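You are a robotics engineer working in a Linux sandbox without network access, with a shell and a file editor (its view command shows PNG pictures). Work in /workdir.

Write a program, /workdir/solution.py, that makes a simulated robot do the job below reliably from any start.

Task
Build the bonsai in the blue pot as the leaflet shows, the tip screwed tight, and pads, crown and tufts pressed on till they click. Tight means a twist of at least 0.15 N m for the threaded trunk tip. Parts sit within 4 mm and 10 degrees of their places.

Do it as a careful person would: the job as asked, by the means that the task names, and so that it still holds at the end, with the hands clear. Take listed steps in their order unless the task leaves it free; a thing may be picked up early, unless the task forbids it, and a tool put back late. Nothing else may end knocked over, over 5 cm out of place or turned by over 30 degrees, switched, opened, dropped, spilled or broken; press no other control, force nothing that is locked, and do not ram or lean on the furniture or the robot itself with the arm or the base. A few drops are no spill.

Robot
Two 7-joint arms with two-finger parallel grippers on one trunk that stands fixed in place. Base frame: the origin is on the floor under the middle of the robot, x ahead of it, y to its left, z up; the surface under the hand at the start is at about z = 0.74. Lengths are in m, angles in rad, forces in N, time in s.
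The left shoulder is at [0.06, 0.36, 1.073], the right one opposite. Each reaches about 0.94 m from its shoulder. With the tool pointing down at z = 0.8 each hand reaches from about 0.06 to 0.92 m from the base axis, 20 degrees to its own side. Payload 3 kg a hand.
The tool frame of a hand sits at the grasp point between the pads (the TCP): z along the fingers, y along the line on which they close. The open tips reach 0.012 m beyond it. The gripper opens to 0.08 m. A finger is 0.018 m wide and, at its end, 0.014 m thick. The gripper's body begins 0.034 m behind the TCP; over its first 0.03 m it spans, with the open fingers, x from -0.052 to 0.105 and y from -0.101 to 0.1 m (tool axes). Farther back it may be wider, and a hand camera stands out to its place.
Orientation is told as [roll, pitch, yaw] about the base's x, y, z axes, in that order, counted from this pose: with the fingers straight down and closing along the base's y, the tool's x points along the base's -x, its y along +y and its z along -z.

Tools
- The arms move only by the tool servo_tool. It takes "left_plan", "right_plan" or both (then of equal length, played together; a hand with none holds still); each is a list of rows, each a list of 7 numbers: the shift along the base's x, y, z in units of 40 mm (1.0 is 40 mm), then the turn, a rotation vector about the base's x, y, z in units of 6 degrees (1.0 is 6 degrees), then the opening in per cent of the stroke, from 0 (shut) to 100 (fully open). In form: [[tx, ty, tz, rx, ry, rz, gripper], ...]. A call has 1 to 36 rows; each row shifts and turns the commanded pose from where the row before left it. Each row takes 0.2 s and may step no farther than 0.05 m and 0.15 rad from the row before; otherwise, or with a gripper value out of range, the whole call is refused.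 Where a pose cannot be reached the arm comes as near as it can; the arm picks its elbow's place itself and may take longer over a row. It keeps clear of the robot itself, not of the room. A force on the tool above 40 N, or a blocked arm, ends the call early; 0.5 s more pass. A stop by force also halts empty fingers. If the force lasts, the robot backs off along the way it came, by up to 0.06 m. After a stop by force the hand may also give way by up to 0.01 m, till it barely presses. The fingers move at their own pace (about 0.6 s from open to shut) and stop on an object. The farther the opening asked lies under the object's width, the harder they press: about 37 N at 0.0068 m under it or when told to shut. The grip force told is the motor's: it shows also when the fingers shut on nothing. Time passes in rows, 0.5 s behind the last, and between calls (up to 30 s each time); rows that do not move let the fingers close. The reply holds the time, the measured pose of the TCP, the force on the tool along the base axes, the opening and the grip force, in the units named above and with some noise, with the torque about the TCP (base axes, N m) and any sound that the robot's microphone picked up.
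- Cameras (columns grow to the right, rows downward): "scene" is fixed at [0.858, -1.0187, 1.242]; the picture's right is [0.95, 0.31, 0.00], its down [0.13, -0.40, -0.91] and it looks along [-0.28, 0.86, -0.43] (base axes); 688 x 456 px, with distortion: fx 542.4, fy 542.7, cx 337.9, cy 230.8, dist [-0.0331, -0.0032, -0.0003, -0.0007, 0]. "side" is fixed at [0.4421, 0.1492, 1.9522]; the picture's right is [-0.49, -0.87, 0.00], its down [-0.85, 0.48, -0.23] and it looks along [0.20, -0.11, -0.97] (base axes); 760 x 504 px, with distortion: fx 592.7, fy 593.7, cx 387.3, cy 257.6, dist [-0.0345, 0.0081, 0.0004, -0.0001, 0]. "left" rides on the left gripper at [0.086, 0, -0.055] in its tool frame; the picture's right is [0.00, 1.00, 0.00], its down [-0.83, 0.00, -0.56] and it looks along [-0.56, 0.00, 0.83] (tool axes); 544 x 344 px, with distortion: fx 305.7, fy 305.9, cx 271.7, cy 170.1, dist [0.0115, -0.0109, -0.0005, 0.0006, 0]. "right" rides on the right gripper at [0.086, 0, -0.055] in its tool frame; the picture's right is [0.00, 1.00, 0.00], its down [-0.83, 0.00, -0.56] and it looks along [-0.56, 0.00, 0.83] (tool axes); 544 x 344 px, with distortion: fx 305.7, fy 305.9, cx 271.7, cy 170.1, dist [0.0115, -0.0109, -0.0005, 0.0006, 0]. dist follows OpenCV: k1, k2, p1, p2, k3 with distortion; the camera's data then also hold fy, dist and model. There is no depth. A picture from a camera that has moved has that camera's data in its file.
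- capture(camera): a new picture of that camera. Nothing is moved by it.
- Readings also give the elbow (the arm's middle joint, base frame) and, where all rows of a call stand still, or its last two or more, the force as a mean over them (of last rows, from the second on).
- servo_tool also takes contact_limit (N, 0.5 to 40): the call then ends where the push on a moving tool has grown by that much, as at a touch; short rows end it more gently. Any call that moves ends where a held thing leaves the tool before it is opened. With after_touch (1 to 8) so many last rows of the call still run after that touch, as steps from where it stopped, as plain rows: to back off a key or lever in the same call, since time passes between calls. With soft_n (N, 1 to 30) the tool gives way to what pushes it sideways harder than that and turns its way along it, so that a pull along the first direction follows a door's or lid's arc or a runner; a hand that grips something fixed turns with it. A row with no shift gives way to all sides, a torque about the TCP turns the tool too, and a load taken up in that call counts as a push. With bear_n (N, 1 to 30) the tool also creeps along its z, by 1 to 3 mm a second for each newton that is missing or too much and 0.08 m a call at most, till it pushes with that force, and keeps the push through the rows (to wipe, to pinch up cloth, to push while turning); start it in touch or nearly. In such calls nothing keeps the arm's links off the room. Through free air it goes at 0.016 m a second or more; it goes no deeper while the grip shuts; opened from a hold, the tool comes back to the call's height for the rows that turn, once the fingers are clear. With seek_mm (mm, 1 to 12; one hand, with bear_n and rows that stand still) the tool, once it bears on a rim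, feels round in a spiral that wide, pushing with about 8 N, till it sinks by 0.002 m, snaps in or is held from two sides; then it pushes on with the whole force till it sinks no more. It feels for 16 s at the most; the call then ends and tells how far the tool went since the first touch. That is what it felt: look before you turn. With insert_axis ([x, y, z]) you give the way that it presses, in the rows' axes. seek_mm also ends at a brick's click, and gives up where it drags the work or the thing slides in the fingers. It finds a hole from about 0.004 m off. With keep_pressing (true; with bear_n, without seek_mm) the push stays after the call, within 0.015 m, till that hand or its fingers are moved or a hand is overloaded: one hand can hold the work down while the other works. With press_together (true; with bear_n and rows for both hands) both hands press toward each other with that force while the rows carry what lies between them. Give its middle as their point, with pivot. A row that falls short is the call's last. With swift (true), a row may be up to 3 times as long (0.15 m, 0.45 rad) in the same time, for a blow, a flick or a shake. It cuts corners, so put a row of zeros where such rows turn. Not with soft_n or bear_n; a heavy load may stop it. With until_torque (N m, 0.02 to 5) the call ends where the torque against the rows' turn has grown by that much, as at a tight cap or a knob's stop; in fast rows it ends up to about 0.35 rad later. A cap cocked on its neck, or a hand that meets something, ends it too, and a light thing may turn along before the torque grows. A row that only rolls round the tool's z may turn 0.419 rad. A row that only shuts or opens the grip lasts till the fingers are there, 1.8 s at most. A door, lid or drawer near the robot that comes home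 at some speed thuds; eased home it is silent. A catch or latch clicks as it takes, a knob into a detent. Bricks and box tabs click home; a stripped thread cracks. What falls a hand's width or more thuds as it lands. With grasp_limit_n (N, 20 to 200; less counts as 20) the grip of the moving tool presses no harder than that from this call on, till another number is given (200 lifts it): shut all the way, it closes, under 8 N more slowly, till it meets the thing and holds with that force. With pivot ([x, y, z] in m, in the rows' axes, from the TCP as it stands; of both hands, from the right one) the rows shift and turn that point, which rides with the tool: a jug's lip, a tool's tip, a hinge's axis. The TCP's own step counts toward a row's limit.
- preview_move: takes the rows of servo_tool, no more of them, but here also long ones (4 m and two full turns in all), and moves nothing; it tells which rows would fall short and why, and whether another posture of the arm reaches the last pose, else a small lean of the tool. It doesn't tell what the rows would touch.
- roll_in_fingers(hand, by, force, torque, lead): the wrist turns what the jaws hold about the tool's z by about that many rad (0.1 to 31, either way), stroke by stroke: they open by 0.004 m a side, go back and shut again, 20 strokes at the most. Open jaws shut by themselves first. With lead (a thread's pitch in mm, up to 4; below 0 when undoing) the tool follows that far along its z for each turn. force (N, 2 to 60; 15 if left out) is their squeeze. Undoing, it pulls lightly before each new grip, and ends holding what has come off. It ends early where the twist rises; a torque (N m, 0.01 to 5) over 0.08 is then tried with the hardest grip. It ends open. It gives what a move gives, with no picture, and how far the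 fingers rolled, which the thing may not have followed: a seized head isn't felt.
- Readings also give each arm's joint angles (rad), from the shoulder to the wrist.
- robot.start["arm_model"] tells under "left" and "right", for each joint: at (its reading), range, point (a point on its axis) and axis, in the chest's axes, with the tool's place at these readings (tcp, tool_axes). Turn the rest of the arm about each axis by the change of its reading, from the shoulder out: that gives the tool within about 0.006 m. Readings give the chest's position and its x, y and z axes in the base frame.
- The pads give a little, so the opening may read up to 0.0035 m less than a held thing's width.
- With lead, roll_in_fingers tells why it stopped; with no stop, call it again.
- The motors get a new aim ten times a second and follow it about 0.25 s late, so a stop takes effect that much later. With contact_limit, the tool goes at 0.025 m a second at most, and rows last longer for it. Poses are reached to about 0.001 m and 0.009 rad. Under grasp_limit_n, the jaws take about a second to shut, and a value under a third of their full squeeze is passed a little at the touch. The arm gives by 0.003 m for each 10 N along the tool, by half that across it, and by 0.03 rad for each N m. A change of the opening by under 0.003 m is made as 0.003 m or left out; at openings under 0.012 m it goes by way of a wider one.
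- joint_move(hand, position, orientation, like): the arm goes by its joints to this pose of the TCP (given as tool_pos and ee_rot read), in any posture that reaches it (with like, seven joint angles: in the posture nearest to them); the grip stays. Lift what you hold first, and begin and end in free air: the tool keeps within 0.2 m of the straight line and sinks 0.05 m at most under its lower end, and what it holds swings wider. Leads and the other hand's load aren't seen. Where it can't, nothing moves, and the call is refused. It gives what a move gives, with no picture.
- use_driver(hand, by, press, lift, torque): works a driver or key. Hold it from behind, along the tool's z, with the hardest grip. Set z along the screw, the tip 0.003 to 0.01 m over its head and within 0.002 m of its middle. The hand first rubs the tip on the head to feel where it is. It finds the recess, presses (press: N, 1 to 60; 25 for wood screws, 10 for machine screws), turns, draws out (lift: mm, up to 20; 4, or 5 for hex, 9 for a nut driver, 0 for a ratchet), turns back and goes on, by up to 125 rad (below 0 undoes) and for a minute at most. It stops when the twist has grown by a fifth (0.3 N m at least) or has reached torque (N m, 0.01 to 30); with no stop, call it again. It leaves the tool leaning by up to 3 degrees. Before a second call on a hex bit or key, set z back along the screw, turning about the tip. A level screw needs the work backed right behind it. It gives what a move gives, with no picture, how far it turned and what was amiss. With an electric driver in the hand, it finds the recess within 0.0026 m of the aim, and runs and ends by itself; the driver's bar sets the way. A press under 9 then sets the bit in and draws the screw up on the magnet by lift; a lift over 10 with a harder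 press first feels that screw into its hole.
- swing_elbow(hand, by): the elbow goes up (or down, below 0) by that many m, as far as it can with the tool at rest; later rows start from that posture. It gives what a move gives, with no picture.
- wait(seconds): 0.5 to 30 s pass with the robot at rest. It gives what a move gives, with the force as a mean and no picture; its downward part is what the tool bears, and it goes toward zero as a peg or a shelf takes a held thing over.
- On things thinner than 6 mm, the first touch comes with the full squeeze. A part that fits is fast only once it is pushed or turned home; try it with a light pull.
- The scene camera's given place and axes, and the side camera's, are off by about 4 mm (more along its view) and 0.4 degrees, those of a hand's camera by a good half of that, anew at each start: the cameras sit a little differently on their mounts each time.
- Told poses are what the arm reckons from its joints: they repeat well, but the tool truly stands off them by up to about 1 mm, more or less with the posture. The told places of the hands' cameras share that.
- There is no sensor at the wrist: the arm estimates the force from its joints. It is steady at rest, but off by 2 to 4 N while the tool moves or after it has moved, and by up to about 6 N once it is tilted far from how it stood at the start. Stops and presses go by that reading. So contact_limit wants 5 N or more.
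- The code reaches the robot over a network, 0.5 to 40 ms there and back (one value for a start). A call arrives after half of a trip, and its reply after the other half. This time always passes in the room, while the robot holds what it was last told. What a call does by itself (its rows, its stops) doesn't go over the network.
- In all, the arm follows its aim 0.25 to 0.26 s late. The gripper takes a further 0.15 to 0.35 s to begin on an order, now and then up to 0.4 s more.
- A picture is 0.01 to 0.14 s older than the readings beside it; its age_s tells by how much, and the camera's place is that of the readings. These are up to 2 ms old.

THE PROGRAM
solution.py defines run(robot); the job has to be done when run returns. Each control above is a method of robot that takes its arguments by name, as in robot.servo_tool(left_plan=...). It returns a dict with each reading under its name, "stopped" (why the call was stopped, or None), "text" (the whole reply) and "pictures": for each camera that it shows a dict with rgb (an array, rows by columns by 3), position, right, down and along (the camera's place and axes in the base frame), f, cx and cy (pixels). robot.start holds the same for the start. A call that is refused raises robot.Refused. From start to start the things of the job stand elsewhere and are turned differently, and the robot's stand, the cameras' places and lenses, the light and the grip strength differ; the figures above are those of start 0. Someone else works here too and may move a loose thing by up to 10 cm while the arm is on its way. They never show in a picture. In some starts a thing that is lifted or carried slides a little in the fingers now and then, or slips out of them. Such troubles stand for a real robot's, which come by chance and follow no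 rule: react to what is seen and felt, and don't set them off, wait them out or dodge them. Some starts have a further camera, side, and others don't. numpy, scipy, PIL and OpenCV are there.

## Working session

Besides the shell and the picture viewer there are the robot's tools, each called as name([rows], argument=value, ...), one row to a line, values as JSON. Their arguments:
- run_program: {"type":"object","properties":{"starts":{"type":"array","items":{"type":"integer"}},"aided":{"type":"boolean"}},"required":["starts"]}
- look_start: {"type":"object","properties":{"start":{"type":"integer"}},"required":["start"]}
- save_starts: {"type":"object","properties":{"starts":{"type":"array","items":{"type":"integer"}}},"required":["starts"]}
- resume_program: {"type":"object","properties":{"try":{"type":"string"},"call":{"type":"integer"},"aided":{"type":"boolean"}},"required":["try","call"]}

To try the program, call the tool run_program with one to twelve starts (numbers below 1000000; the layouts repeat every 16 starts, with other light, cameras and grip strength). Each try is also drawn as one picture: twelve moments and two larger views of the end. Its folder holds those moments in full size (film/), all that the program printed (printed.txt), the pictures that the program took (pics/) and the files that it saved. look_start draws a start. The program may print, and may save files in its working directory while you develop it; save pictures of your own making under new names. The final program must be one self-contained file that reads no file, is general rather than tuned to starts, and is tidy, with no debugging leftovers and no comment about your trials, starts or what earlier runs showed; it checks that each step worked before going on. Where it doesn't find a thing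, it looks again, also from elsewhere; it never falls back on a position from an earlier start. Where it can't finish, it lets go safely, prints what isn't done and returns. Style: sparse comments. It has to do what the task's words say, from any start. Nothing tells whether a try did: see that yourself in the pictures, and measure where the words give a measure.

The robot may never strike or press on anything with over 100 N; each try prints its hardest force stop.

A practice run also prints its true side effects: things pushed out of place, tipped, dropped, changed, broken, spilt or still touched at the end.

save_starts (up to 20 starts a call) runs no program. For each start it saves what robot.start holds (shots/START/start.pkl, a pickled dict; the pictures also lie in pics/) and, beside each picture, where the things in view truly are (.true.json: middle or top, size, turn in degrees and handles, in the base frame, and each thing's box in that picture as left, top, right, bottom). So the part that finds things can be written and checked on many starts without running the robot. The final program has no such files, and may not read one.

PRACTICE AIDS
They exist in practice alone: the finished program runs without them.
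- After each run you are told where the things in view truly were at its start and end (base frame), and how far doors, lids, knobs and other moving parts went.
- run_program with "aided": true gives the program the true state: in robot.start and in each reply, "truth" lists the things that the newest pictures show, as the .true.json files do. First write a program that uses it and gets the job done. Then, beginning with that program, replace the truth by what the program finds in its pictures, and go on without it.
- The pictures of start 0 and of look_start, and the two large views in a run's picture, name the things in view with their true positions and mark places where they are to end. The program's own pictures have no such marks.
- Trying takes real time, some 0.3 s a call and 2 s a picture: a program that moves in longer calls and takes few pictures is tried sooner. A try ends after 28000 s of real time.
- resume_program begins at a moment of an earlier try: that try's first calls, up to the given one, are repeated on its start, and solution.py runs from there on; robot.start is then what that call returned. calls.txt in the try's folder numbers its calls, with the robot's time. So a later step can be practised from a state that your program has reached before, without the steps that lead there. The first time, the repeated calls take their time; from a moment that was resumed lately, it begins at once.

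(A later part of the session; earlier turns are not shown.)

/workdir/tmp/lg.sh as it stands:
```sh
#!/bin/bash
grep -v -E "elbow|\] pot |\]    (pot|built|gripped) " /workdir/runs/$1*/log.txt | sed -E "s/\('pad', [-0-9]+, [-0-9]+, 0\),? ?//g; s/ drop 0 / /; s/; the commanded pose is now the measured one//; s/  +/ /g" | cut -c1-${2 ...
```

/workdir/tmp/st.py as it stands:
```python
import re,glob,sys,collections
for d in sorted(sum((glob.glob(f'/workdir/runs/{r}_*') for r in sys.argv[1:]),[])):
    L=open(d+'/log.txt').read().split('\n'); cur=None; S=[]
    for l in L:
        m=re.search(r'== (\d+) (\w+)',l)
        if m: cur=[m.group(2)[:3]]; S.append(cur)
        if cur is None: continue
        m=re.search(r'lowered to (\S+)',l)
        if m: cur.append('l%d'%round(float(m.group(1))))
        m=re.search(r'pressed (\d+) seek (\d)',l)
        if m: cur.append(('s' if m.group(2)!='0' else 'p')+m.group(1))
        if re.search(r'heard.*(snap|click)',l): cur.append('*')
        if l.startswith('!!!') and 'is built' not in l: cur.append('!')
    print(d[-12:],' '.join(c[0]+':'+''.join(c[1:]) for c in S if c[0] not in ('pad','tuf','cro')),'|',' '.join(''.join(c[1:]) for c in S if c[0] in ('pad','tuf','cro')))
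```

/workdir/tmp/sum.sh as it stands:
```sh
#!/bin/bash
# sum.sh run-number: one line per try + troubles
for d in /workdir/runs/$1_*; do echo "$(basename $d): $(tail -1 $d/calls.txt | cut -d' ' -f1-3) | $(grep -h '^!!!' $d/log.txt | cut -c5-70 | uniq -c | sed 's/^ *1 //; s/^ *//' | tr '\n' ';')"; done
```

run_program(starts=[138,139,140,141,142,143,144,145,146,147,148,149])

```text
start 138: the program ran to its end; ended at 1150 s after 587 calls; force stops 0; side effects: none; picture: runs/058_start138/film.png
truly, at the start (base frame, m): glazed pot middle [0.645, 0.02, 0.839], turned -90.0 degrees; large rock middle [0.523, -0.022, 0.76], turned -73.0 degrees; medium rock middle [0.485, 0.095, 0.755], turned 72.0 degrees; small rock middle [0.544, -0.223, 0.753], turned 80.0 degrees; thickest trunk section middle [0.493, 0.341, 0.764], turned 19.0 degrees; thick trunk section middle [0.51, 0.468, 0.759], turned -16.0 degrees; medium trunk section middle [0.479, 0.22, 0.768], turned -95.0 degrees; thin trunk section middle [0.654, 0.457, 0.768], turned -83.0 degrees; thinnest trunk section middle [0.772, 0.273, 0.759], turned -54.0 degrees; blossom tuft middle [0.427, -0.058, 0.75], turned 73.0 degrees; blossom tuft middle [0.537, 0.113, 0.75], turned -115.0 degrees; foliage pad middle [0.506, -0.133, 0.75], turned 13.0 degrees; foliage pad middle [0.496, -0.337, 0.75], turned 7.0 degrees; foliage pad middle [0.859, -0.205, 0.75], turned -45.0 degrees; foliage pad middle [0.462, -0.225, 0.75], turned -177.0 degrees; foliage pad middle [0.415, 0.025, 0.75], turned 62.0 degrees
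truly, at the end (base frame, m): glazed pot middle [0.63, -0.02, 0.839], turned -90.0 degrees; large rock middle [0.594, -0.087, 0.797], turned 138.0 degrees; medium rock middle [0.657, -0.096, 0.792], turned 157.0 degrees; small rock middle [0.595, 0.052, 0.79], turned 9.0 degrees; thickest trunk section middle [0.649, 0.033, 0.817], turned -90.0 degrees; thick trunk section middle [0.652, -0.056, 0.843], turned -90.0 degrees; medium trunk section middle [0.676, -0.01, 0.869], turned -88.0 degrees; thin trunk section middle [0.647, 0.01, 0.895], turned -90.0 degrees; thinnest trunk section middle [0.644, -0.033, 0.921], turned -91.0 degrees; blossom tuft middle [0.59, 0.016, 0.796], turned 133.0 degrees; blossom tuft middle [0.59, -0.044, 0.796], turned -166.0 degrees; foliage pad middle [0.678, 0.076, 0.836], turned -108.0 degrees; foliage pad middle [0.637, -0.064, 0.94], turned -54.0 degrees; foliage pad middle [0.715, 0.02, 0.888], turned -155.0 degrees; foliage pad middle [0.721, -0.037, 0.888], turned 172.0 degrees; foliage pad middle [0.624, -0.117, 0.862], turned 152.0 degrees
The bonsai is built.

start 139: the program ran to its end; ended at 1485 s after 752 calls; force stops 0; side effects: none; picture: runs/058_start139/film.png
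truly, at the start (base frame, m): glazed pot middle [0.764, 0.073, 0.839], turned 11.0 degrees; large rock middle [0.549, 0.048, 0.76], turned -61.0 degrees; medium rock middle [0.725, -0.174, 0.755], turned -105.0 degrees; small rock middle [0.724, -0.113, 0.753], turned 88.0 degrees; thickest trunk section middle [0.563, 0.339, 0.768], turned -177.0 degrees; thick trunk section middle [0.576, 0.519, 0.759], turned 72.0 degrees; medium trunk section middle [0.724, 0.237, 0.765], turned 157.0 degrees; thin trunk section middle [0.784, 0.564, 0.759], turned -171.0 degrees; thinnest trunk section middle [0.818, 0.446, 0.759], turned 30.0 degrees; blossom tuft middle [0.566, 0.127, 0.75], turned -85.0 degrees; blossom tuft middle [0.76, -0.064, 0.75], turned -147.0 degrees; foliage pad middle [0.567, -0.064, 0.75], turned 15.0 degrees; foliage pad middle [0.685, -0.291, 0.75], turned -153.0 degrees; foliage pad middle [0.534, -0.386, 0.75], turned -22.0 degrees; foliage pad middle [0.844, -0.282, 0.75], turned -21.0 degrees; foliage pad middle [0.498, -0.143, 0.75], turned -98.0 degrees
truly, at the end (base frame, m): glazed pot middle [0.722, 0.078, 0.839], turned 9.0 degrees; large rock middle [0.795, 0.054, 0.797], turned -129.0 degrees; medium rock middle [0.792, 0.117, 0.792], turned -121.0 degrees; small rock middle [0.657, 0.031, 0.79], turned 76.0 degrees; thickest trunk section middle [0.667, 0.088, 0.817], turned 9.0 degrees; thick trunk section middle [0.754, 0.105, 0.843], turned 10.0 degrees; medium trunk section middle [0.705, 0.122, 0.869], turned 9.0 degrees; thin trunk section middle [0.69, 0.09, 0.895], turned 9.0 degrees; thinnest trunk section middle [0.732, 0.093, 0.921], turned 8.0 degrees; blossom tuft middle [0.693, 0.032, 0.796], turned -18.0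 degrees; blossom tuft middle [0.752, 0.042, 0.796], turned 92.0 degrees; foliage pad middle [0.62, 0.109, 0.836], turned 3.0 degrees; foliage pad middle [0.727, 0.169, 0.888], turned -75.0 degrees; foliage pad middle [0.658, 0.075, 0.914], turned 147.0 degrees; foliage pad middle [0.765, 0.092, 0.94], turned -140.0 degrees; foliage pad middle [0.818, 0.088, 0.862], turned -30.0 degrees
pad on the blue section: the pad slipped out
The bonsai is built.

start 140: the program ran to its end; ended at 1370 s after 693 calls; force stops 0; side effects: none; picture: runs/058_start140/film.png
truly, at the start (base frame, m): glazed pot middle [0.751, -0.043, 0.839], turned 23.0 degrees; large rock middle [0.556, 0.018, 0.76], turned -102.0 degrees; medium rock middle [0.529, -0.211, 0.755], turned 98.0 degrees; small rock middle [0.708, -0.397, 0.753], turned 111.0 degrees; thickest trunk section middle [0.496, 0.38, 0.762], turned -167.0 degrees; thick trunk section middle [0.724, 0.445, 0.755], turned 25.0 degrees; medium trunk section middle [0.555, 0.098, 0.756], turned 91.0 degrees; thin trunk section middle [0.691, 0.153, 0.768], turned 81.0 degrees; thinnest trunk section middle [0.748, 0.186, 0.768], turned 78.0 degrees; blossom tuft middle [0.566, -0.294, 0.75], turned 30.0 degrees; blossom tuft middle [0.445, 0.259, 0.75], turned -149.0 degrees; foliage pad middle [0.538, -0.086, 0.75], turned -74.0 degrees; foliage pad middle [0.786, -0.249, 0.75], turned -108.0 degrees; foliage pad middle [0.487, -0.509, 0.75], turned -25.0 degrees; foliage pad middle [0.577, -0.481, 0.75], turned -24.0 degrees; foliage pad middle [0.552, -0.405, 0.75], turned -176.0 degrees
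truly, at the end (base frame, m): glazed pot middle [0.708, 0.032, 0.839], turned 15.0 degrees; large rock middle [0.783, 0.017, 0.797], turned -120.0 degrees; medium rock middle [0.772, 0.079, 0.792], turned -43.0 degrees; small rock middle [0.648, -0.021, 0.79], turned 76.0 degrees; thickest trunk section middle [0.652, 0.037, 0.817], turned 15.0 degrees; thick trunk section middle [0.737, 0.063, 0.843], turned 15.0 degrees; medium trunk section middle [0.688, 0.075, 0.869], turned 13.0 degrees; thin trunk section middle [0.675, 0.042, 0.895], turned 15.0 degrees; thinnest trunk section middle [0.717, 0.049, 0.921], turned 14.0 degrees; blossom tuft middle [0.684, -0.015, 0.796], turned -101.0 degrees; blossom tuft middle [0.742, 0.0, 0.796], turned 19.0 degrees; foliage pad middle [0.603, 0.054, 0.836], turned -67.0 degrees; foliage pad middle [0.771, 0.101, 0.862], turned -91.0 degrees; foliage pad middle [0.749, 0.05, 0.94], turned -175.0 degrees; foliage pad middle [0.651, 0.107, 0.888], turned 146.0 degrees; foliage pad middle [0.706, 0.124, 0.888], turned -126.0 degrees
large rock: the pot moved while it was looked at
The bonsai is built.

start 141: the program ran to its end; ended at 1245 s after 636 calls; force stops 0; side effects: none; picture: runs/058_start141/film.png
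truly, at the start (base frame, m): glazed pot middle [0.729, 0.074, 0.839], turned 178.0 degrees; large rock middle [0.59, -0.093, 0.76], turned -54.0 degrees; medium rock middle [0.746, -0.037, 0.755], turned -94.0 degrees; small rock middle [0.684, -0.061, 0.753], turned -123.0 degrees; thickest trunk section middle [0.552, 0.295, 0.768], turned -178.0 degrees; thick trunk section middle [0.536, 0.475, 0.755], turned -169.0 degrees; medium trunk section middle [0.514, 0.19, 0.767], turned -99.0 degrees; thin trunk section middle [0.8, 0.219, 0.759], turned -4.0 degrees; thinnest trunk section middle [0.776, 0.344, 0.759], turned -174.0 degrees; blossom tuft middle [0.481, -0.117, 0.75], turned -61.0 degrees; blossom tuft middle [0.701, -0.121, 0.75], turned -54.0 degrees; foliage pad middle [0.505, -0.304, 0.75], turned 52.0 degrees; foliage pad middle [0.556, -0.223, 0.75], turned 2.0 degrees; foliage pad middle [0.809, -0.44, 0.75], turned -71.0 degrees; foliage pad middle [0.545, 0.037, 0.75], turned 68.0 degrees; foliage pad middle [0.835, -0.31, 0.75], turned 19.0 degrees
truly, at the end (base frame, m): glazed pot middle [0.653, 0.069, 0.839], turned -165.0 degrees; large rock middle [0.581, 0.087, 0.797], turned -15.0 degrees; medium rock middle [0.589, 0.022, 0.792], turned 171.0 degrees; small rock middle [0.713, 0.123, 0.79], turned 168.0 degrees; thickest trunk section middle [0.709, 0.065, 0.817], turned -165.0 degrees; thick trunk section middle [0.624, 0.039, 0.843], turned -164.0 degrees; medium trunk section middle [0.675, 0.027, 0.869], turned -164.0 degrees; thin trunk section middle [0.687, 0.061, 0.895], turned -164.0 degrees; thinnest trunk section middle [0.645, 0.052, 0.921], turned -165.0 degrees; blossom tuft middle [0.677, 0.117, 0.796], turned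 15.0 degrees; blossom tuft middle [0.619, 0.101, 0.796], turned 63.0 degrees; foliage pad middle [0.591, 0.0, 0.862], turned 49.0 degrees; foliage pad middle [0.758, 0.108, 0.836], turned 49.0 degrees; foliage pad middle [0.613, 0.05, 0.94], turned 108.0 degrees; foliage pad middle [0.758, 0.048, 0.836], turned -127.0 degrees; foliage pad middle [0.659, -0.023, 0.888], turned 69.0 degrees
large rock: the pad is not where it was
The bonsai is built.

start 142: the program ran to its end; ended at 1148 s after 608 calls; force stops 0; side effects: none; picture: runs/058_start142/film.png
truly, at the start (base frame, m): glazed pot middle [0.645, 0.02, 0.839], turned -90.0 degrees; large rock middle [0.488, 0.051, 0.76], turned -85.0 degrees; medium rock middle [0.417, 0.03, 0.755], turned 56.0 degrees; small rock middle [0.781, 0.029, 0.753], turned 40.0 degrees; thickest trunk section middle [0.526, 0.352, 0.768], turned 177.0 degrees; thick trunk section middle [0.549, 0.535, 0.759], turned 44.0 degrees; medium trunk section middle [0.505, 0.26, 0.768], turned -96.0 degrees; thin trunk section middle [0.782, 0.143, 0.759], turned -149.0 degrees; thinnest trunk section middle [0.74, 0.338, 0.758], turned 5.0 degrees; blossom tuft middle [0.509, -0.069, 0.75], turned 39.0 degrees; blossom tuft middle [0.414, 0.101, 0.75], turned 12.0 degrees; foliage pad middle [0.469, -0.411, 0.75], turned -44.0 degrees; foliage pad middle [0.869, -0.094, 0.75], turned -2.0 degrees; foliage pad middle [0.761, -0.469, 0.75], turned 49.0 degrees; foliage pad middle [0.538, -0.23, 0.75], turned -112.0 degrees; foliage pad middle [0.64, -0.131, 0.75], turned 91.0 degrees
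truly, at the end (base frame, m): glazed pot middle [0.643, 0.019, 0.839], turned -90.0 degrees; large rock middle [0.61, -0.046, 0.797], turned -20.0 degrees; medium rock middle [0.672, -0.055, 0.792], turned 30.0 degrees; small rock middle [0.607, 0.09, 0.79], turned -142.0 degrees; thickest trunk section middle [0.662, 0.072, 0.817], turned -90.0 degrees; thick trunk section middle [0.666, -0.017, 0.843], turned -89.0 degrees; medium trunk section middle [0.69, 0.029, 0.869], turned -88.0 degrees; thin trunk section middle [0.661, 0.049, 0.895], turned -90.0 degrees; thinnest trunk section middle [0.658, 0.006, 0.921], turned -90.0 degrees; blossom tuft middle [0.603, -0.006, 0.796], turned 59.0 degrees; blossom tuft middle [0.603, 0.054, 0.796], turned -95.0 degrees; foliage pad middle [0.651, 0.083, 0.914], turned 176.0 degrees; foliage pad middle [0.639, -0.078, 0.862], turned 8.0 degrees; foliage pad middle [0.652, -0.025, 0.94], turned 159.0 degrees; foliage pad middle [0.695, -0.059, 0.862], turned -132.0 degrees; foliage pad middle [0.691, 0.115, 0.836], turned -59.0 degrees
The bonsai is built.

start 143: the program ran to its end; ended at 1206 s after 620 calls; force stops 0; side effects: none; picture: runs/058_start143/film.png
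truly, at the start (base frame, m): glazed pot middle [0.645, 0.02, 0.839], turned -90.0 degrees; large rock middle [0.466, -0.048, 0.76], turned -95.0 degrees; medium rock middle [0.478, -0.109, 0.755], turned 139.0 degrees; small rock middle [0.545, 0.113, 0.753], turned -102.0 degrees; thickest trunk section middle [0.475, 0.285, 0.767], turned -152.0 degrees; thick trunk section middle [0.615, 0.377, 0.764], turned -106.0 degrees; medium trunk section middle [0.451, 0.161, 0.76], turned -83.0 degrees; thin trunk section middle [0.891, 0.11, 0.759], turned -69.0 degrees; thinnest trunk section middle [0.63, 0.2, 0.768], turned -25.0 degrees; blossom tuft middle [0.521, 0.039, 0.75], turned -14.0 degrees; blossom tuft middle [0.551, -0.211, 0.75], turned -55.0 degrees; foliage pad middle [0.778, -0.3, 0.75], turned -176.0 degrees; foliage pad middle [0.638, -0.218, 0.75], turned -175.0 degrees; foliage pad middle [0.596, -0.308, 0.75], turned -149.0 degrees; foliage pad middle [0.778, 0.073, 0.75], turned 83.0 degrees; foliage pad middle [0.553, -0.455, 0.75], turned -149.0 degrees
truly, at the end (base frame, m): glazed pot middle [0.646, 0.018, 0.839], turned -91.0 degrees; large rock middle [0.611, -0.049, 0.797], turned 167.0 degrees; medium rock middle [0.673, -0.057, 0.792], turned -103.0 degrees; small rock middle [0.611, 0.092, 0.79], turned 28.0 degrees; thickest trunk section middle [0.666, 0.071, 0.817], turned -91.0 degrees; thick trunk section middle [0.667, -0.018, 0.843], turned -91.0 degrees; medium trunk section middle [0.692, 0.027, 0.869], turned -91.0 degrees; thin trunk section middle [0.664, 0.048, 0.895], turned -91.0 degrees; thinnest trunk section middle [0.659, 0.006, 0.921], turned -92.0 degrees; blossom tuft middle [0.605, -0.005, 0.796],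 turned -135.0 degrees; blossom tuft middle [0.606, 0.055, 0.796], turned 24.0 degrees; foliage pad middle [0.735, -0.002, 0.888], turned -17.0 degrees; foliage pad middle [0.638, 0.13, 0.836], turned -35.0 degrees; foliage pad middle [0.694, -0.061, 0.862], turned -169.0 degrees; foliage pad middle [0.638, -0.078, 0.862], turned 62.0 degrees; foliage pad middle [0.655, 0.082, 0.914], turned -30.0 degrees
The bonsai is built.

start 144: the program ran to its end; ended at 1223 s after 645 calls; force stops 0; side effects: none; picture: runs/058_start144/film.png
truly, at the start (base frame, m): glazed pot middle [0.72, -0.035, 0.839], turned -78.0 degrees; large rock middle [0.581, 0.051, 0.76], turned -60.0 degrees; medium rock middle [0.597, -0.028, 0.755], turned 109.0 degrees; small rock middle [0.511, -0.069, 0.753], turned -135.0 degrees; thickest trunk section middle [0.868, 0.17, 0.755], turned 86.0 degrees; thick trunk section middle [0.614, 0.353, 0.768], turned -4.0 degrees; medium trunk section middle [0.601, 0.156, 0.768], turned -91.0 degrees; thin trunk section middle [0.489, 0.243, 0.759], turned 76.0 degrees; thinnest trunk section middle [0.703, 0.189, 0.768], turned 4.0 degrees; blossom tuft middle [0.856, -0.023, 0.75], turned 152.0 degrees; blossom tuft middle [0.581, -0.191, 0.75], turned 3.0 degrees; foliage pad middle [0.683, -0.497, 0.75], turned 6.0 degrees; foliage pad middle [0.539, -0.296, 0.75], turned 144.0 degrees; foliage pad middle [0.563, -0.467, 0.75], turned 43.0 degrees; foliage pad middle [0.583, -0.094, 0.75], turned 0.0 degrees; foliage pad middle [0.788, -0.349, 0.75], turned 141.0 degrees
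truly, at the end (base frame, m): glazed pot middle [0.652, -0.076, 0.839], turned -78.0 degrees; large rock middle [0.633, -0.148, 0.797], turned -112.0 degrees; medium rock middle [0.694, -0.143, 0.792], turned -69.0 degrees; small rock middle [0.601, -0.013, 0.79], turned 172.0 degrees; thickest trunk section middle [0.659, -0.02, 0.817], turned -78.0 degrees; thick trunk section middle [0.68, -0.107, 0.843], turned -78.0 degrees; medium trunk section middle [0.695, -0.057, 0.869], turned -78.0 degrees; thin trunk section middle [0.663, -0.043, 0.895], turned -78.0 degrees; thinnest trunk section middle [0.668, -0.085, 0.921], turned -78.0 degrees; blossom tuft middle [0.605, -0.049, 0.796], turned 122.0 degrees; blossom tuft middle [0.617, -0.108, 0.796], turned 63.0 degrees; foliage pad middle [0.668, -0.118, 0.94], turned -53.0 degrees; foliage pad middle [0.665, -0.172, 0.862], turned 23.0 degrees; foliage pad middle [0.646, -0.012, 0.914], turned 172.0 degrees; foliage pad middle [0.717, -0.142, 0.862], turned -10.0 degrees; foliage pad middle [0.743, -0.076, 0.888], turned -49.0 degrees
The bonsai is built.

start 145: the program ran to its end; ended at 1469 s after 746 calls; force stops 0; side effects: none; picture: runs/058_start145/film.png
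truly, at the start (base frame, m): glazed pot middle [0.608, -0.198, 0.839], turned -112.0 degrees; large rock middle [0.46, -0.063, 0.76], turned -94.0 degrees; medium rock middle [0.291, -0.326, 0.755], turned 125.0 degrees; small rock middle [0.41, -0.093, 0.753], turned 151.0 degrees; thickest trunk section middle [0.479, 0.131, 0.768], turned 174.0 degrees; thick trunk section middle [0.493, 0.235, 0.768], turned -12.0 degrees; medium trunk section middle [0.353, 0.042, 0.758], turned -100.0 degrees; thin trunk section middle [0.648, 0.205, 0.768], turned 119.0 degrees; thinnest trunk section middle [0.525, 0.342, 0.759], turned 37.0 degrees; blossom tuft middle [0.316, -0.104, 0.75], turned -55.0 degrees; blossom tuft middle [0.369, -0.256, 0.75], turned 116.0 degrees; foliage pad middle [0.442, -0.325, 0.75], turned -92.0 degrees; foliage pad middle [0.366, -0.405, 0.75], turned 144.0 degrees; foliage pad middle [0.629, -0.533, 0.75], turned 93.0 degrees; foliage pad middle [0.377, -0.502, 0.75], turned 146.0 degrees; foliage pad middle [0.309, -0.627, 0.75], turned -169.0 degrees
truly, at the end (base frame, m): glazed pot middle [0.605, -0.198, 0.839], turned -111.0 degrees; large rock middle [0.552, -0.247, 0.797], turned -96.0 degrees; medium rock middle [0.604, -0.276, 0.792], turned 21.0 degrees; small rock middle [0.598, -0.118, 0.79], turned -71.0 degrees; thickest trunk section middle [0.641, -0.155, 0.817], turned -111.0 degrees; thick trunk section middle [0.612, -0.239, 0.843], turned -111.0 degrees; medium trunk section middle [0.652, -0.205, 0.869], turned -110.0 degrees; thin trunk section middle [0.632, -0.176, 0.895], turned -111.0 degrees; thinnest trunk section middle [0.613, -0.214, 0.921], turned -111.0 degrees; blossom tuft middle [0.58,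 -0.15, 0.796], turned -144.0 degrees; blossom tuft middle [0.559, -0.206, 0.796], turned -32.0 degrees; foliage pad middle [0.635, -0.09, 0.836], turned -52.0 degrees; foliage pad middle [0.624, -0.288, 0.862], turned 104.0 degrees; foliage pad middle [0.682, -0.247, 0.888], turned -136.0 degrees; foliage pad middle [0.698, -0.192, 0.888], turned 26.0 degrees; foliage pad middle [0.596, -0.242, 0.94], turned 151.0 degrees
small rock: the small rock is not where it was
The bonsai is built.

start 146: the program ran to its end; ended at 1152 s after 622 calls; force stops 0; side effects: none; picture: runs/058_start146/film.png
truly, at the start (base frame, m): glazed pot middle [0.698, -0.032, 0.839], turned -92.0 degrees; large rock middle [0.538, -0.022, 0.76], turned -117.0 degrees; medium rock middle [0.685, -0.384, 0.755], turned 52.0 degrees; small rock middle [0.652, -0.177, 0.753], turned -96.0 degrees; thickest trunk section middle [0.565, 0.248, 0.768], turned -178.0 degrees; thick trunk section middle [0.547, 0.37, 0.763], turned 162.0 degrees; medium trunk section middle [0.551, 0.156, 0.768], turned -91.0 degrees; thin trunk section middle [0.69, 0.422, 0.759], turned 166.0 degrees; thinnest trunk section middle [0.809, 0.194, 0.759], turned 125.0 degrees; blossom tuft middle [0.725, -0.25, 0.75], turned 101.0 degrees; blossom tuft middle [0.462, 0.26, 0.75], turned -176.0 degrees; foliage pad middle [0.829, -0.299, 0.75], turned -15.0 degrees; foliage pad middle [0.62, -0.301, 0.75], turned -10.0 degrees; foliage pad middle [0.78, -0.39, 0.75], turned 99.0 degrees; foliage pad middle [0.501, -0.102, 0.75], turned 80.0 degrees; foliage pad middle [0.576, -0.109, 0.75], turned -10.0 degrees
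truly, at the end (base frame, m): glazed pot middle [0.699, -0.034, 0.839], turned -92.0 degrees; large rock middle [0.663, -0.098, 0.797], turned -103.0 degrees; medium rock middle [0.724, -0.11, 0.792], turned -148.0 degrees; small rock middle [0.665, 0.04, 0.79], turned 128.0 degrees; thickest trunk section middle [0.72, 0.018, 0.817], turned -93.0 degrees; thick trunk section middle [0.719, -0.071, 0.843], turned -92.0 degrees; medium trunk section middle [0.746, -0.026, 0.869], turned -92.0 degrees; thin trunk section middle [0.718, -0.004, 0.895], turned -93.0 degrees; thinnest trunk section middle [0.713, -0.047, 0.921], turned -92.0 degrees; blossom tuft middle [0.658, -0.056, 0.796], turned 71.0 degrees; blossom tuft middle [0.661, 0.004, 0.796], turned 124.0 degrees; foliage pad middle [0.788, -0.057, 0.888], turned 85.0 degrees; foliage pad middle [0.746, -0.114, 0.862], turned -31.0 degrees; foliage pad middle [0.71, 0.03, 0.914], turned -142.0 degrees; foliage pad middle [0.694, 0.079, 0.836], turned 170.0 degrees; foliage pad middle [0.752, 0.06, 0.836], turned -111.0 degrees
The bonsai is built.

start 147: the program ran to its end; ended at 1698 s after 913 calls; force stops 0; side effects: none; picture: runs/058_start147/film.png
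truly, at the start (base frame, m): glazed pot middle [0.695, 0.02, 0.839], turned -90.0 degrees; large rock middle [0.525, 0.0, 0.76], turned -59.0 degrees; medium rock middle [0.873, -0.017, 0.755], turned 90.0 degrees; small rock middle [0.813, -0.119, 0.753], turned -165.0 degrees; thickest trunk section middle [0.591, 0.277, 0.766], turned 19.0 degrees; thick trunk section middle [0.683, 0.53, 0.755], turned -11.0 degrees; medium trunk section middle [0.484, 0.104, 0.756], turned 102.0 degrees; thin trunk section middle [0.789, 0.277, 0.759], turned 161.0 degrees; thinnest trunk section middle [0.701, 0.175, 0.768], turned -14.0 degrees; blossom tuft middle [0.469, -0.082, 0.75], turned 69.0 degrees; blossom tuft middle [0.576, 0.08, 0.75], turned -85.0 degrees; foliage pad middle [0.504, -0.42, 0.75], turned -44.0 degrees; foliage pad middle [0.501, -0.3, 0.75], turned 81.0 degrees; foliage pad middle [0.629, -0.32, 0.75], turned 78.0 degrees; foliage pad middle [0.685, -0.197, 0.75], turned -66.0 degrees; foliage pad middle [0.816, -0.023, 0.75], turned -178.0 degrees
truly, at the end (base frame, m): glazed pot middle [0.67, -0.035, 0.839], turned -87.0 degrees; large rock middle [0.64, -0.104, 0.797], turned -177.0 degrees; medium rock middle [0.701, -0.109, 0.792], turned 97.0 degrees; small rock middle [0.63, 0.035, 0.79], turned -143.0 degrees; thickest trunk section middle [0.686, 0.018, 0.817], turned -87.0 degrees; thick trunk section middle [0.694, -0.07, 0.843], turned -87.0 degrees; medium trunk section middle [0.716, -0.023, 0.869], turned -87.0 degrees; thin trunk section middle [0.686, -0.004, 0.895], turned -87.0 degrees; thinnest trunk section middle [0.685, -0.047, 0.921], turned -87.0 degrees; blossom tuft middle [0.631, -0.061, 0.796], turned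 130.0 degrees; blossom tuft middle [0.628, -0.002, 0.796], turned -65.0 degrees; foliage pad middle [0.68, -0.079, 0.94], turned -103.0 degrees; foliage pad middle [0.761, -0.049, 0.888], turned -39.0 degrees; foliage pad middle [0.724, -0.11, 0.862], turned 48.0 degrees; foliage pad middle [0.713, 0.063, 0.836], turned 84.0 degrees; foliage pad middle [0.67, -0.132, 0.862], turned -30.0 degrees
large rock: the pot moved while it was looked at
large rock: the right arm met something
The bonsai is built.

start 148: the program ran to its end; ended at 1669 s after 841 calls; force stops 0; side effects: none; picture: runs/058_start148/film.png
truly, at the start (base frame, m): glazed pot middle [0.745, 0.07, 0.839], turned -90.0 degrees; large rock middle [0.597, 0.145, 0.76], turned -84.0 degrees; medium rock middle [0.55, 0.09, 0.755], turned 71.0 degrees; small rock middle [0.639, -0.031, 0.753], turned -148.0 degrees; thickest trunk section middle [0.615, 0.348, 0.768], turned -178.0 degrees; thick trunk section middle [0.578, 0.54, 0.755], turned -3.0 degrees; medium trunk section middle [0.649, 0.233, 0.764], turned 179.0 degrees; thin trunk section middle [0.843, 0.405, 0.759], turned 83.0 degrees; thinnest trunk section middle [0.736, 0.533, 0.759], turned -144.0 degrees; blossom tuft middle [0.524, 0.167, 0.75], turned -66.0 degrees; blossom tuft middle [0.6, 0.029, 0.75], turned -100.0 degrees; foliage pad middle [0.539, -0.14, 0.75], turned 178.0 degrees; foliage pad middle [0.555, -0.054, 0.75], turned 125.0 degrees; foliage pad middle [0.667, -0.338, 0.75], turned -67.0 degrees; foliage pad middle [0.914, -0.23, 0.75], turned -69.0 degrees; foliage pad middle [0.835, -0.11, 0.75], turned -94.0 degrees
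truly, at the end (base frame, m): glazed pot middle [0.746, 0.069, 0.839], turned -90.0 degrees; large rock middle [0.713, 0.003, 0.797], turned -98.0 degrees; medium rock middle [0.773, -0.005, 0.792], turned 141.0 degrees; small rock middle [0.71, 0.14, 0.79], turned -54.0 degrees; thickest trunk section middle [0.766, 0.122, 0.817], turned -91.0 degrees; thick trunk section middle [0.768, 0.033, 0.843], turned -90.0 degrees; medium trunk section middle [0.793, 0.078, 0.869], turned -90.0 degrees; thin trunk section middle [0.764, 0.099, 0.895], turned -90.0 degrees; thinnest trunk section middle [0.76, 0.057, 0.921], turned -91.0 degrees; blossom tuft middle [0.706, 0.105, 0.796], turned -156.0 degrees; blossom tuft middle [0.706, 0.045, 0.796], turned -10.0 degrees; foliage pad middle [0.796, -0.009, 0.862], turned 158.0 degrees; foliage pad middle [0.74, -0.027, 0.862], turned -10.0 degrees; foliage pad middle [0.754, 0.133, 0.914], turned 16.0 degrees; foliage pad middle [0.836, 0.05, 0.888], turned -52.0 degrees; foliage pad middle [0.737, 0.181, 0.836], turned -154.0 degrees
pad on the yellow section: the pad slipped out
The bonsai is built.

start 149: the program ran to its end; ended at 1178 s after 606 calls; force stops 0; side effects: none; picture: runs/058_start149/film.png
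truly, at the start (base frame, m): glazed pot middle [0.663, -0.08, 0.839], turned -171.0 degrees; large rock middle [0.485, -0.114, 0.76], turned -110.0 degrees; medium rock middle [0.553, 0.073, 0.755], turned -115.0 degrees; small rock middle [0.411, -0.298, 0.753], turned 115.0 degrees; thickest trunk section middle [0.454, 0.268, 0.768], turned -176.0 degrees; thick trunk section middle [0.476, 0.41, 0.763], turned -160.0 degrees; medium trunk section middle [0.444, 0.175, 0.768], turned -89.0 degrees; thin trunk section middle [0.704, 0.232, 0.759], turned 109.0 degrees; thinnest trunk section middle [0.6, 0.191, 0.768], turned -105.0 degrees; blossom tuft middle [0.347, 0.046, 0.75], turned 97.0 degrees; blossom tuft middle [0.432, -0.054, 0.75], turned -45.0 degrees; foliage pad middle [0.389, -0.144, 0.75], turned -26.0 degrees; foliage pad middle [0.638, -0.376, 0.75], turned 14.0 degrees; foliage pad middle [0.411, -0.411, 0.75], turned 124.0 degrees; foliage pad middle [0.699, -0.25, 0.75], turned -5.0 degrees; foliage pad middle [0.604, -0.296, 0.75], turned 153.0 degrees
truly, at the end (base frame, m): glazed pot middle [0.663, -0.079, 0.839], turned -171.0 degrees; large rock middle [0.594, -0.056, 0.797], turned -142.0 degrees; medium rock middle [0.593, -0.12, 0.792], turned 131.0 degrees; small rock middle [0.727, -0.032, 0.79], turned 90.0 degrees; thickest trunk section middle [0.719, -0.089, 0.817], turned -171.0 degrees; thick trunk section middle [0.631, -0.107, 0.843], turned -170.0 degrees; medium trunk section middle [0.68, -0.123, 0.869], turned -170.0 degrees; thin trunk section middle [0.696, -0.091, 0.895], turned -170.0 degrees; thinnest trunk section middle [0.654, -0.095, 0.921], turned -171.0 degrees; blossom tuft middle [0.692, -0.034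, 0.796], turned 148.0 degrees; blossom tuft middle [0.633, -0.043, 0.796], turned 115.0 degrees; foliage pad middle [0.66, -0.171, 0.888], turned 55.0 degrees; foliage pad middle [0.715, -0.157, 0.888], turned -56.0 degrees; foliage pad middle [0.727, -0.076, 0.914], turned -146.0 degrees; foliage pad middle [0.766, -0.111, 0.836], turned 105.0 degrees; foliage pad middle [0.772, -0.051, 0.836], turned 104.0 degrees
large rock: the large rock is not where it was
The bonsai is built.
```

```bash
cd /workdir && bash tmp/sum.sh 058 2>&1 | head -100; python3 st.py 058 2>&1 | head -60
```

```text
058_start138: 587 1149.5 s | The bonsai is built.;
058_start139: 752 1485.3 s | pad on the blue section: the pad slipped out;The bonsai is built.;
058_start140: 693 1370.0 s | large rock: the pot moved while it was looked at;The bonsai is built.;
058_start141: 636 1244.6 s | large rock: the pad is not where it was;The bonsai is built.;
058_start142: 608 1147.7 s | The bonsai is built.;
058_start143: 620 1206.0 s | The bonsai is built.;
058_start144: 645 1222.5 s | The bonsai is built.;
058_start145: 746 1469.0 s | small rock: the small rock is not where it was;The bonsai is built.;
058_start146: 622 1152.1 s | The bonsai is built.;
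058_start147: 913 1697.5 s | large rock: the pot moved while it was looked at;large rock: the right arm met something;The bonsai is built.;
058_start148: 841 1669.5 s | pad on the yellow section: the pad slipped out;The bonsai is built.;
058_start149: 606 1178.3 s | large rock: the large rock is not where it was;The bonsai is built.;
python3.13: can't open file '/workdir/st.py': [Errno 2] No such file or directory
```

```bash
cd /workdir && bash tmp/lg.sh 058_start147 200 2>&1 | head -80; ls runs | tail -14
```

```text
!!! large rock: the pot moved while it was looked at
[196|19|c105] inspect pad [ 621.2 -435.8 742.3] z[0.0, 0.0, 1.0] h0.0 True True 43
[196|19|c105] loose 20 [('crown', 568, -133, 0), ('tuft', 575, 80, 0), ('tuft', 470, -80, 0), ('red', 635, 291, 3), ('yellow', 637, 532, 6), ('blue', 516, 114, 10), ('white', 768, 288, 1), ('orange', 
[196|24|c105] >> shift_pot [-34.6 -20. 0. ]mm [0. 0. 0.]deg
[196|24|c105] >> move_aside ('crown', array([ 567.5, -132.5]))
[196|25|c105] plan crown right cost 0.05 lean -0 w 58 at [0. 0. 2.5] from [ 567.5 -132.5 755.8] z[0.0, 0.0, -1.0] h10.0 to [ 740. -320. 755.8] z[0.0, 0.0, -1.0] h180.0
[214|25|c109] part [44] [ 1.2 -0. -0.1]mm [0. 0. 0.]deg share 1.00 n81 last 1.00 n81
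[216|25|c112] part [44, 45] [ 0.8 -0.1 -0.4]mm [ 0. -0. 0.]deg share 0.91 n191 last 0.84 n112
[224|25|c119] took crown w 0.0547 grip 30.6
[272|28|c141] looks_bare True [46, 47, 48]
[287|28|c151] >> move_aside ('pad', array([812.5, -22.5]))
[287|29|c151] plan pad right cost 2.27 lean -36 w 52 at [ 0. 0. 10.5] from [812.5 -28.7 759.8] z[0.0, 0.59, -0.81] h90.0 to [ 488.1 -209.7 759.8] z[-0.29, -0.51, -0.81] h-120.0
[300|30|c154] part [51] [ 2.6 0.7 -0. ]mm [ 0. -0. 0.]deg share 0.99 n95 last 0.99 n95
[301|30|c156] part [51, 52] [ 0.4 -0.2 -0.1]mm [ 0. -0. 0.]deg share 0.99 n233 last 1.00 n138
[309|30|c161] took pad w 0.0486 grip 31.2
[328|48|c166] >> shift_pot [-20. 34.6 0. ]mm [ 0. 0. -20.]deg
[328|48|c166] >> move_aside ('tuft', array([575., 80.]))
[328|48|c166] plan tuft left cost 0.31 lean -0 w 28 at [0. 0. 5.] from [575. 80. 756.3] z[0.0, 0.0, -1.0] h90.0 to [815. 205. 756.3] z[0.0, 0.0, -1.0] h-150.0
[352|48|c169] part [53] [ 1.1 0.9 -0. ]mm [-0. 0. 0.]deg share 0.98 n58 last 0.98 n58
[355|48|c173] part [53, 54] [ 0. 0.4 -0.1]mm [-0. -0. 0.]deg share 0.93 n138 last 0.90 n80
[362|49|c178] took tuft w 0.0259 grip 30.1
[394|50|c191] looks_bare True [55, 56, 57]
[410|50|c203] >> move_aside ('medium rock', array([874. , -14.8]))
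[410|51|c203] plan medium rock right cost 2.46 lean -55 w 28 at [-4. 0. 8.] from [871.2 -18. 765.1] z[0.54, 0.62, -0.57] h49.1 to [ 767.9 -226.3 765.1] z[0.41, -0.71, -0.57] h-60.0
[422|51|c206] part [60] [ 1.5 -2. 0. ]mm [ 0. 0. -0.]deg share 0.72 n53 last 0.72 n53
[425|51|c210] part [60, 61] [-1.8 0.8 -0. ]mm [-0. -0. -0.]deg share 0.79 n128 last 0.87 n75
[435|51|c217] took medium rock w 0.0253 grip 31.1
[448|53|c220] right stopped: stopped in row 6 (right hand): the arm was blocked | heard None F [2.1, -0.3, -1.5] w 0.0253 z 0.8101 []
!!! large rock: the right arm met something
[522|64|c263] inspect medium rock [ 493.9 -531. 754.6] z[0.4, -0.87, -0.29] h119.2 False True 76
[522|64|c263] loose 20 [('crown', 740, -318, 0), ('tuft', 468, -80, 0), ('tuft', 813, 205, 0), ('red', 635, 290, 3), ('yellow', 637, 532, 7), ('blue', 515, 114, 9), ('white', 770, 287, 2), ('orange', 
[522|70|c263] >> shift_pot [ 51.2 -19.9 -1. ]mm [-0.1 0.2 21.9]deg
[557|72|c275] looks_bare True [77, 78, 79]
[573|72|c285] >> make_room 
[573|72|c285] >> move_aside ('medium rock', array([ 493.9, -531. ]))
[573|77|c285] plan medium rock right cost 1.95 lean -75 w 28 at [4. 0. 8.] from [ 500.3 -544.8 759.2] z[-0.22, 0.48, -0.85] h-65.1 to [ 816.3 -453.2 763.8] z[0.63, 0.36, -0.69] h30.0
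[593|77|c294] part [82] [-0.6 -1.4 0. ]mm [ 0.1 -0.1 3.4]deg share 0.82 n61 last 0.82 n61
[596|77|c298] part [82, 83] [ 1.9 -3. 4.4]mm [ 0.4 0.4 -1.1]deg share 0.81 n171 last 0.91 n108
[603|77|c303] took medium rock w 0.0259 grip 31.4
[679|87|c347] inspect medium rock [ 832.7 -445.8 755.1] z[-0.91, -0.35, -0.24] h6.2 False True 98
[679|87|c347] loose 20 [('crown', 740, -320, 0), ('tuft', 468, -80, 0), ('tuft', 813, 205, 0), ('red', 635, 291, 3), ('yellow', 636, 532, 7), ('blue', 515, 114, 9), ('white', 770, 287, 2), ('orange', 
[679|87|c347] >> move_aside ('medium rock', array([ 832.7, -445.8]))
[679|92|c347] plan medium rock right cost 1.43 lean -85 w 28 at [0. 0. 7.5] from [ 816.9 -451.8 758.6] z[0.3, 0.12, -0.95] h-159.0 to [ 710. -513.4 765.3] z[-0.0, -0.83, -0.55] h-90.0
[687|92|c349] part [99] [2.8 0.4 0.4]mm [-0.4 0. 3.1]deg share 0.76 n76 last 0.76 n76
[689|92|c352] part [99, 100] [-1.1 0.5 1. ]mm [-1. 1.1 2.5]deg share 0.86 n173 last 0.92 n97
[698|92|c358] took medium rock w 0.0259 grip 30.7
[772|101|c402] inspect medium rock [ 709.2 -513.2 742.3] z[0.0, 0.0, 1.0] h0.0 True True 115
[772|101|c402] loose 20 [('crown', 740, -318, 0), ('tuft', 468, -80, 0), ('tuft', 813, 207, 0), ('red', 635, 291, 3), ('yellow', 636, 532, 7), ('blue', 516, 114, 9), ('white', 770, 287, 2), ('orange',
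[772|108|c402] == 0 large rock
[772|115|c402] plan large rock right cost 0.58 lean -8 w 36 at [0. 0. 7.5] from [525.1 0.2 768.6] z[0.13, -0.05, -0.99] h-19.1 to [ 639.9 -102.6 805.8] z[-0.1, -0.09, -0.99] h-139.9
[800|116|c406] part [116] [-1.2 1.4 0. ]mm [ 0. -0. 0.]deg share 0.85 n68 last 0.85 n68
[803|116|c409] part [116, 117] [ 0.3 -0.4 0.1]mm [ 0. -0. -0.]deg share 0.84 n170 last 0.79 n102
[813|116|c417] took large rock w 0.0336 grip 30.8
[821|117|c420] held [118] [ 1.4 1.4 -0.7]mm [0.2 0.1 0. ]deg share 0.99 n83 last 0.99 n83
[822|117|c422] held [119] [ 2.3 0.9 -1.9]mm [0. 0.4 0. ]deg share 0.99 n76 last 0.99 n76
[827|117|c425] lowered to 0.2 (asked -2) off [-0. 0. 0.2]mm [ 0.1 0.4 -0.1]deg F [-0.2, -0.8, 5.4] w 0.0336
[830|117|c427] >> confirm 
[830|117|c428] == 1 medium rock
[830|122|c428] plan medium rock right cost 0.78 lean -0 w 28 at [0. 0. 7.5] from [ 709.2 -513.2 764.8] z[0.0, 0.0, -1.0] h180.0 to [ 701.1 -108.7 802.3] z[0.0, 0.0, -1.0] h-90.0
[838|122|c430] part [121] [0.9 0.2 0.1]mm [-0. 0. 0.]deg share 0.84 n58 last 0.84 n58
[840|122|c432] part [121, 122] [-0.1 -0.3 0.2]mm [0. 0. 0.]deg share 0.92 n145 last 0.94 n86
[848|122|c439] took medium rock w 0.0256 grip 31.2
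[853|122|c442] held [123] [ 0.6 -0.3 -0.5]mm [-0. 0.4 0. ]deg share 1.00 n68 last 1.00 n68
[854|122|c444] held [124] [ 0.2 -0.4 0. ]mm [-0. 0.4 -0. ]deg share 1.00 n70 last 1.00 n70
[860|122|c449] lowered to -1.0 (asked -2) off [-0.4 0.1 -1. ]mm [ 0.1 0.1 -0.2]deg F [0.5, -0.2, 3.8] w 0.0256
[863|122|c451] >> confirm 
[863|122|c452] == 2 small rock
[863|126|c452] plan small rock right cost 1.94 lean -8 w 22 at [0. 0. 7.5] from [ 814.2 -117.7 762.6] z[-0.04, 0.13, -0.99] h107.7 to [631.4 33.3 800.2] z[-0.09, 0.11, -0.99] h130.0
[874|126|c455] part [126] [-1.1 -0.2 0. ]mm [0. 0. 0.]deg share 0.91 n44 last 0.91 n44
[877|126|c458] part [126, 127] [ 0.1 -0.4 0.1]mm [ 0. 0. -0.]deg share 0.88 n109 last 0.89 n65
[884|126|c463] took small rock w 0.0208 grip 30.6
[889|127|c466] held [128] [ 1.2 -0.2 -1.5]mm [-0.1 0.5 -0. ]deg share 0.96 n56 last 0.96 n56
[892|127|c470] held [129] [ 0.7 -0.2 -1.2]mm [-0. 0.4 -0. ]deg share 1.00 n56 last 1.00 n56
[896|127|c473] lowered to -0.9 (asked -2) off [ 0.4 -0.6 -0.9]mm [-0.1 -0.2 -0.2]deg F [0.3, 1.7, 4.4] w 0.0208
[899|127|c475] >> confirm 
[899|127|c476] == 3 tuft
[899|130|c476] plan tuft right cost 0.90 lean -0 w 28 at [0. 0. 7.5] from [467.5 -80. 758.8] z[0.0, 0.0, -1.0] h180.0 to [630.3 -62. 805.1] z[0.0, 0.0, -1.0] h-120.0
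[905|130|c478] part [131] [ 1. -0.7 0. ]mm [ 0. 0. -0.]deg share 1.00 n58 last 1.00 n58
[907|130|c481] part [131, 132] [-0.5 -0.3 -0.1]mm [0. 0. 0.]deg share 1.00 n139 last 1.00 n81
[914|130|c486] took tuft w 0.0256 grip 30.8
056_start132
057_start120
058_start138
058_start139
058_start140
058_start141
058_start142
058_start143
058_start144
058_start145
058_start146
058_start147
058_start148
058_start149
```

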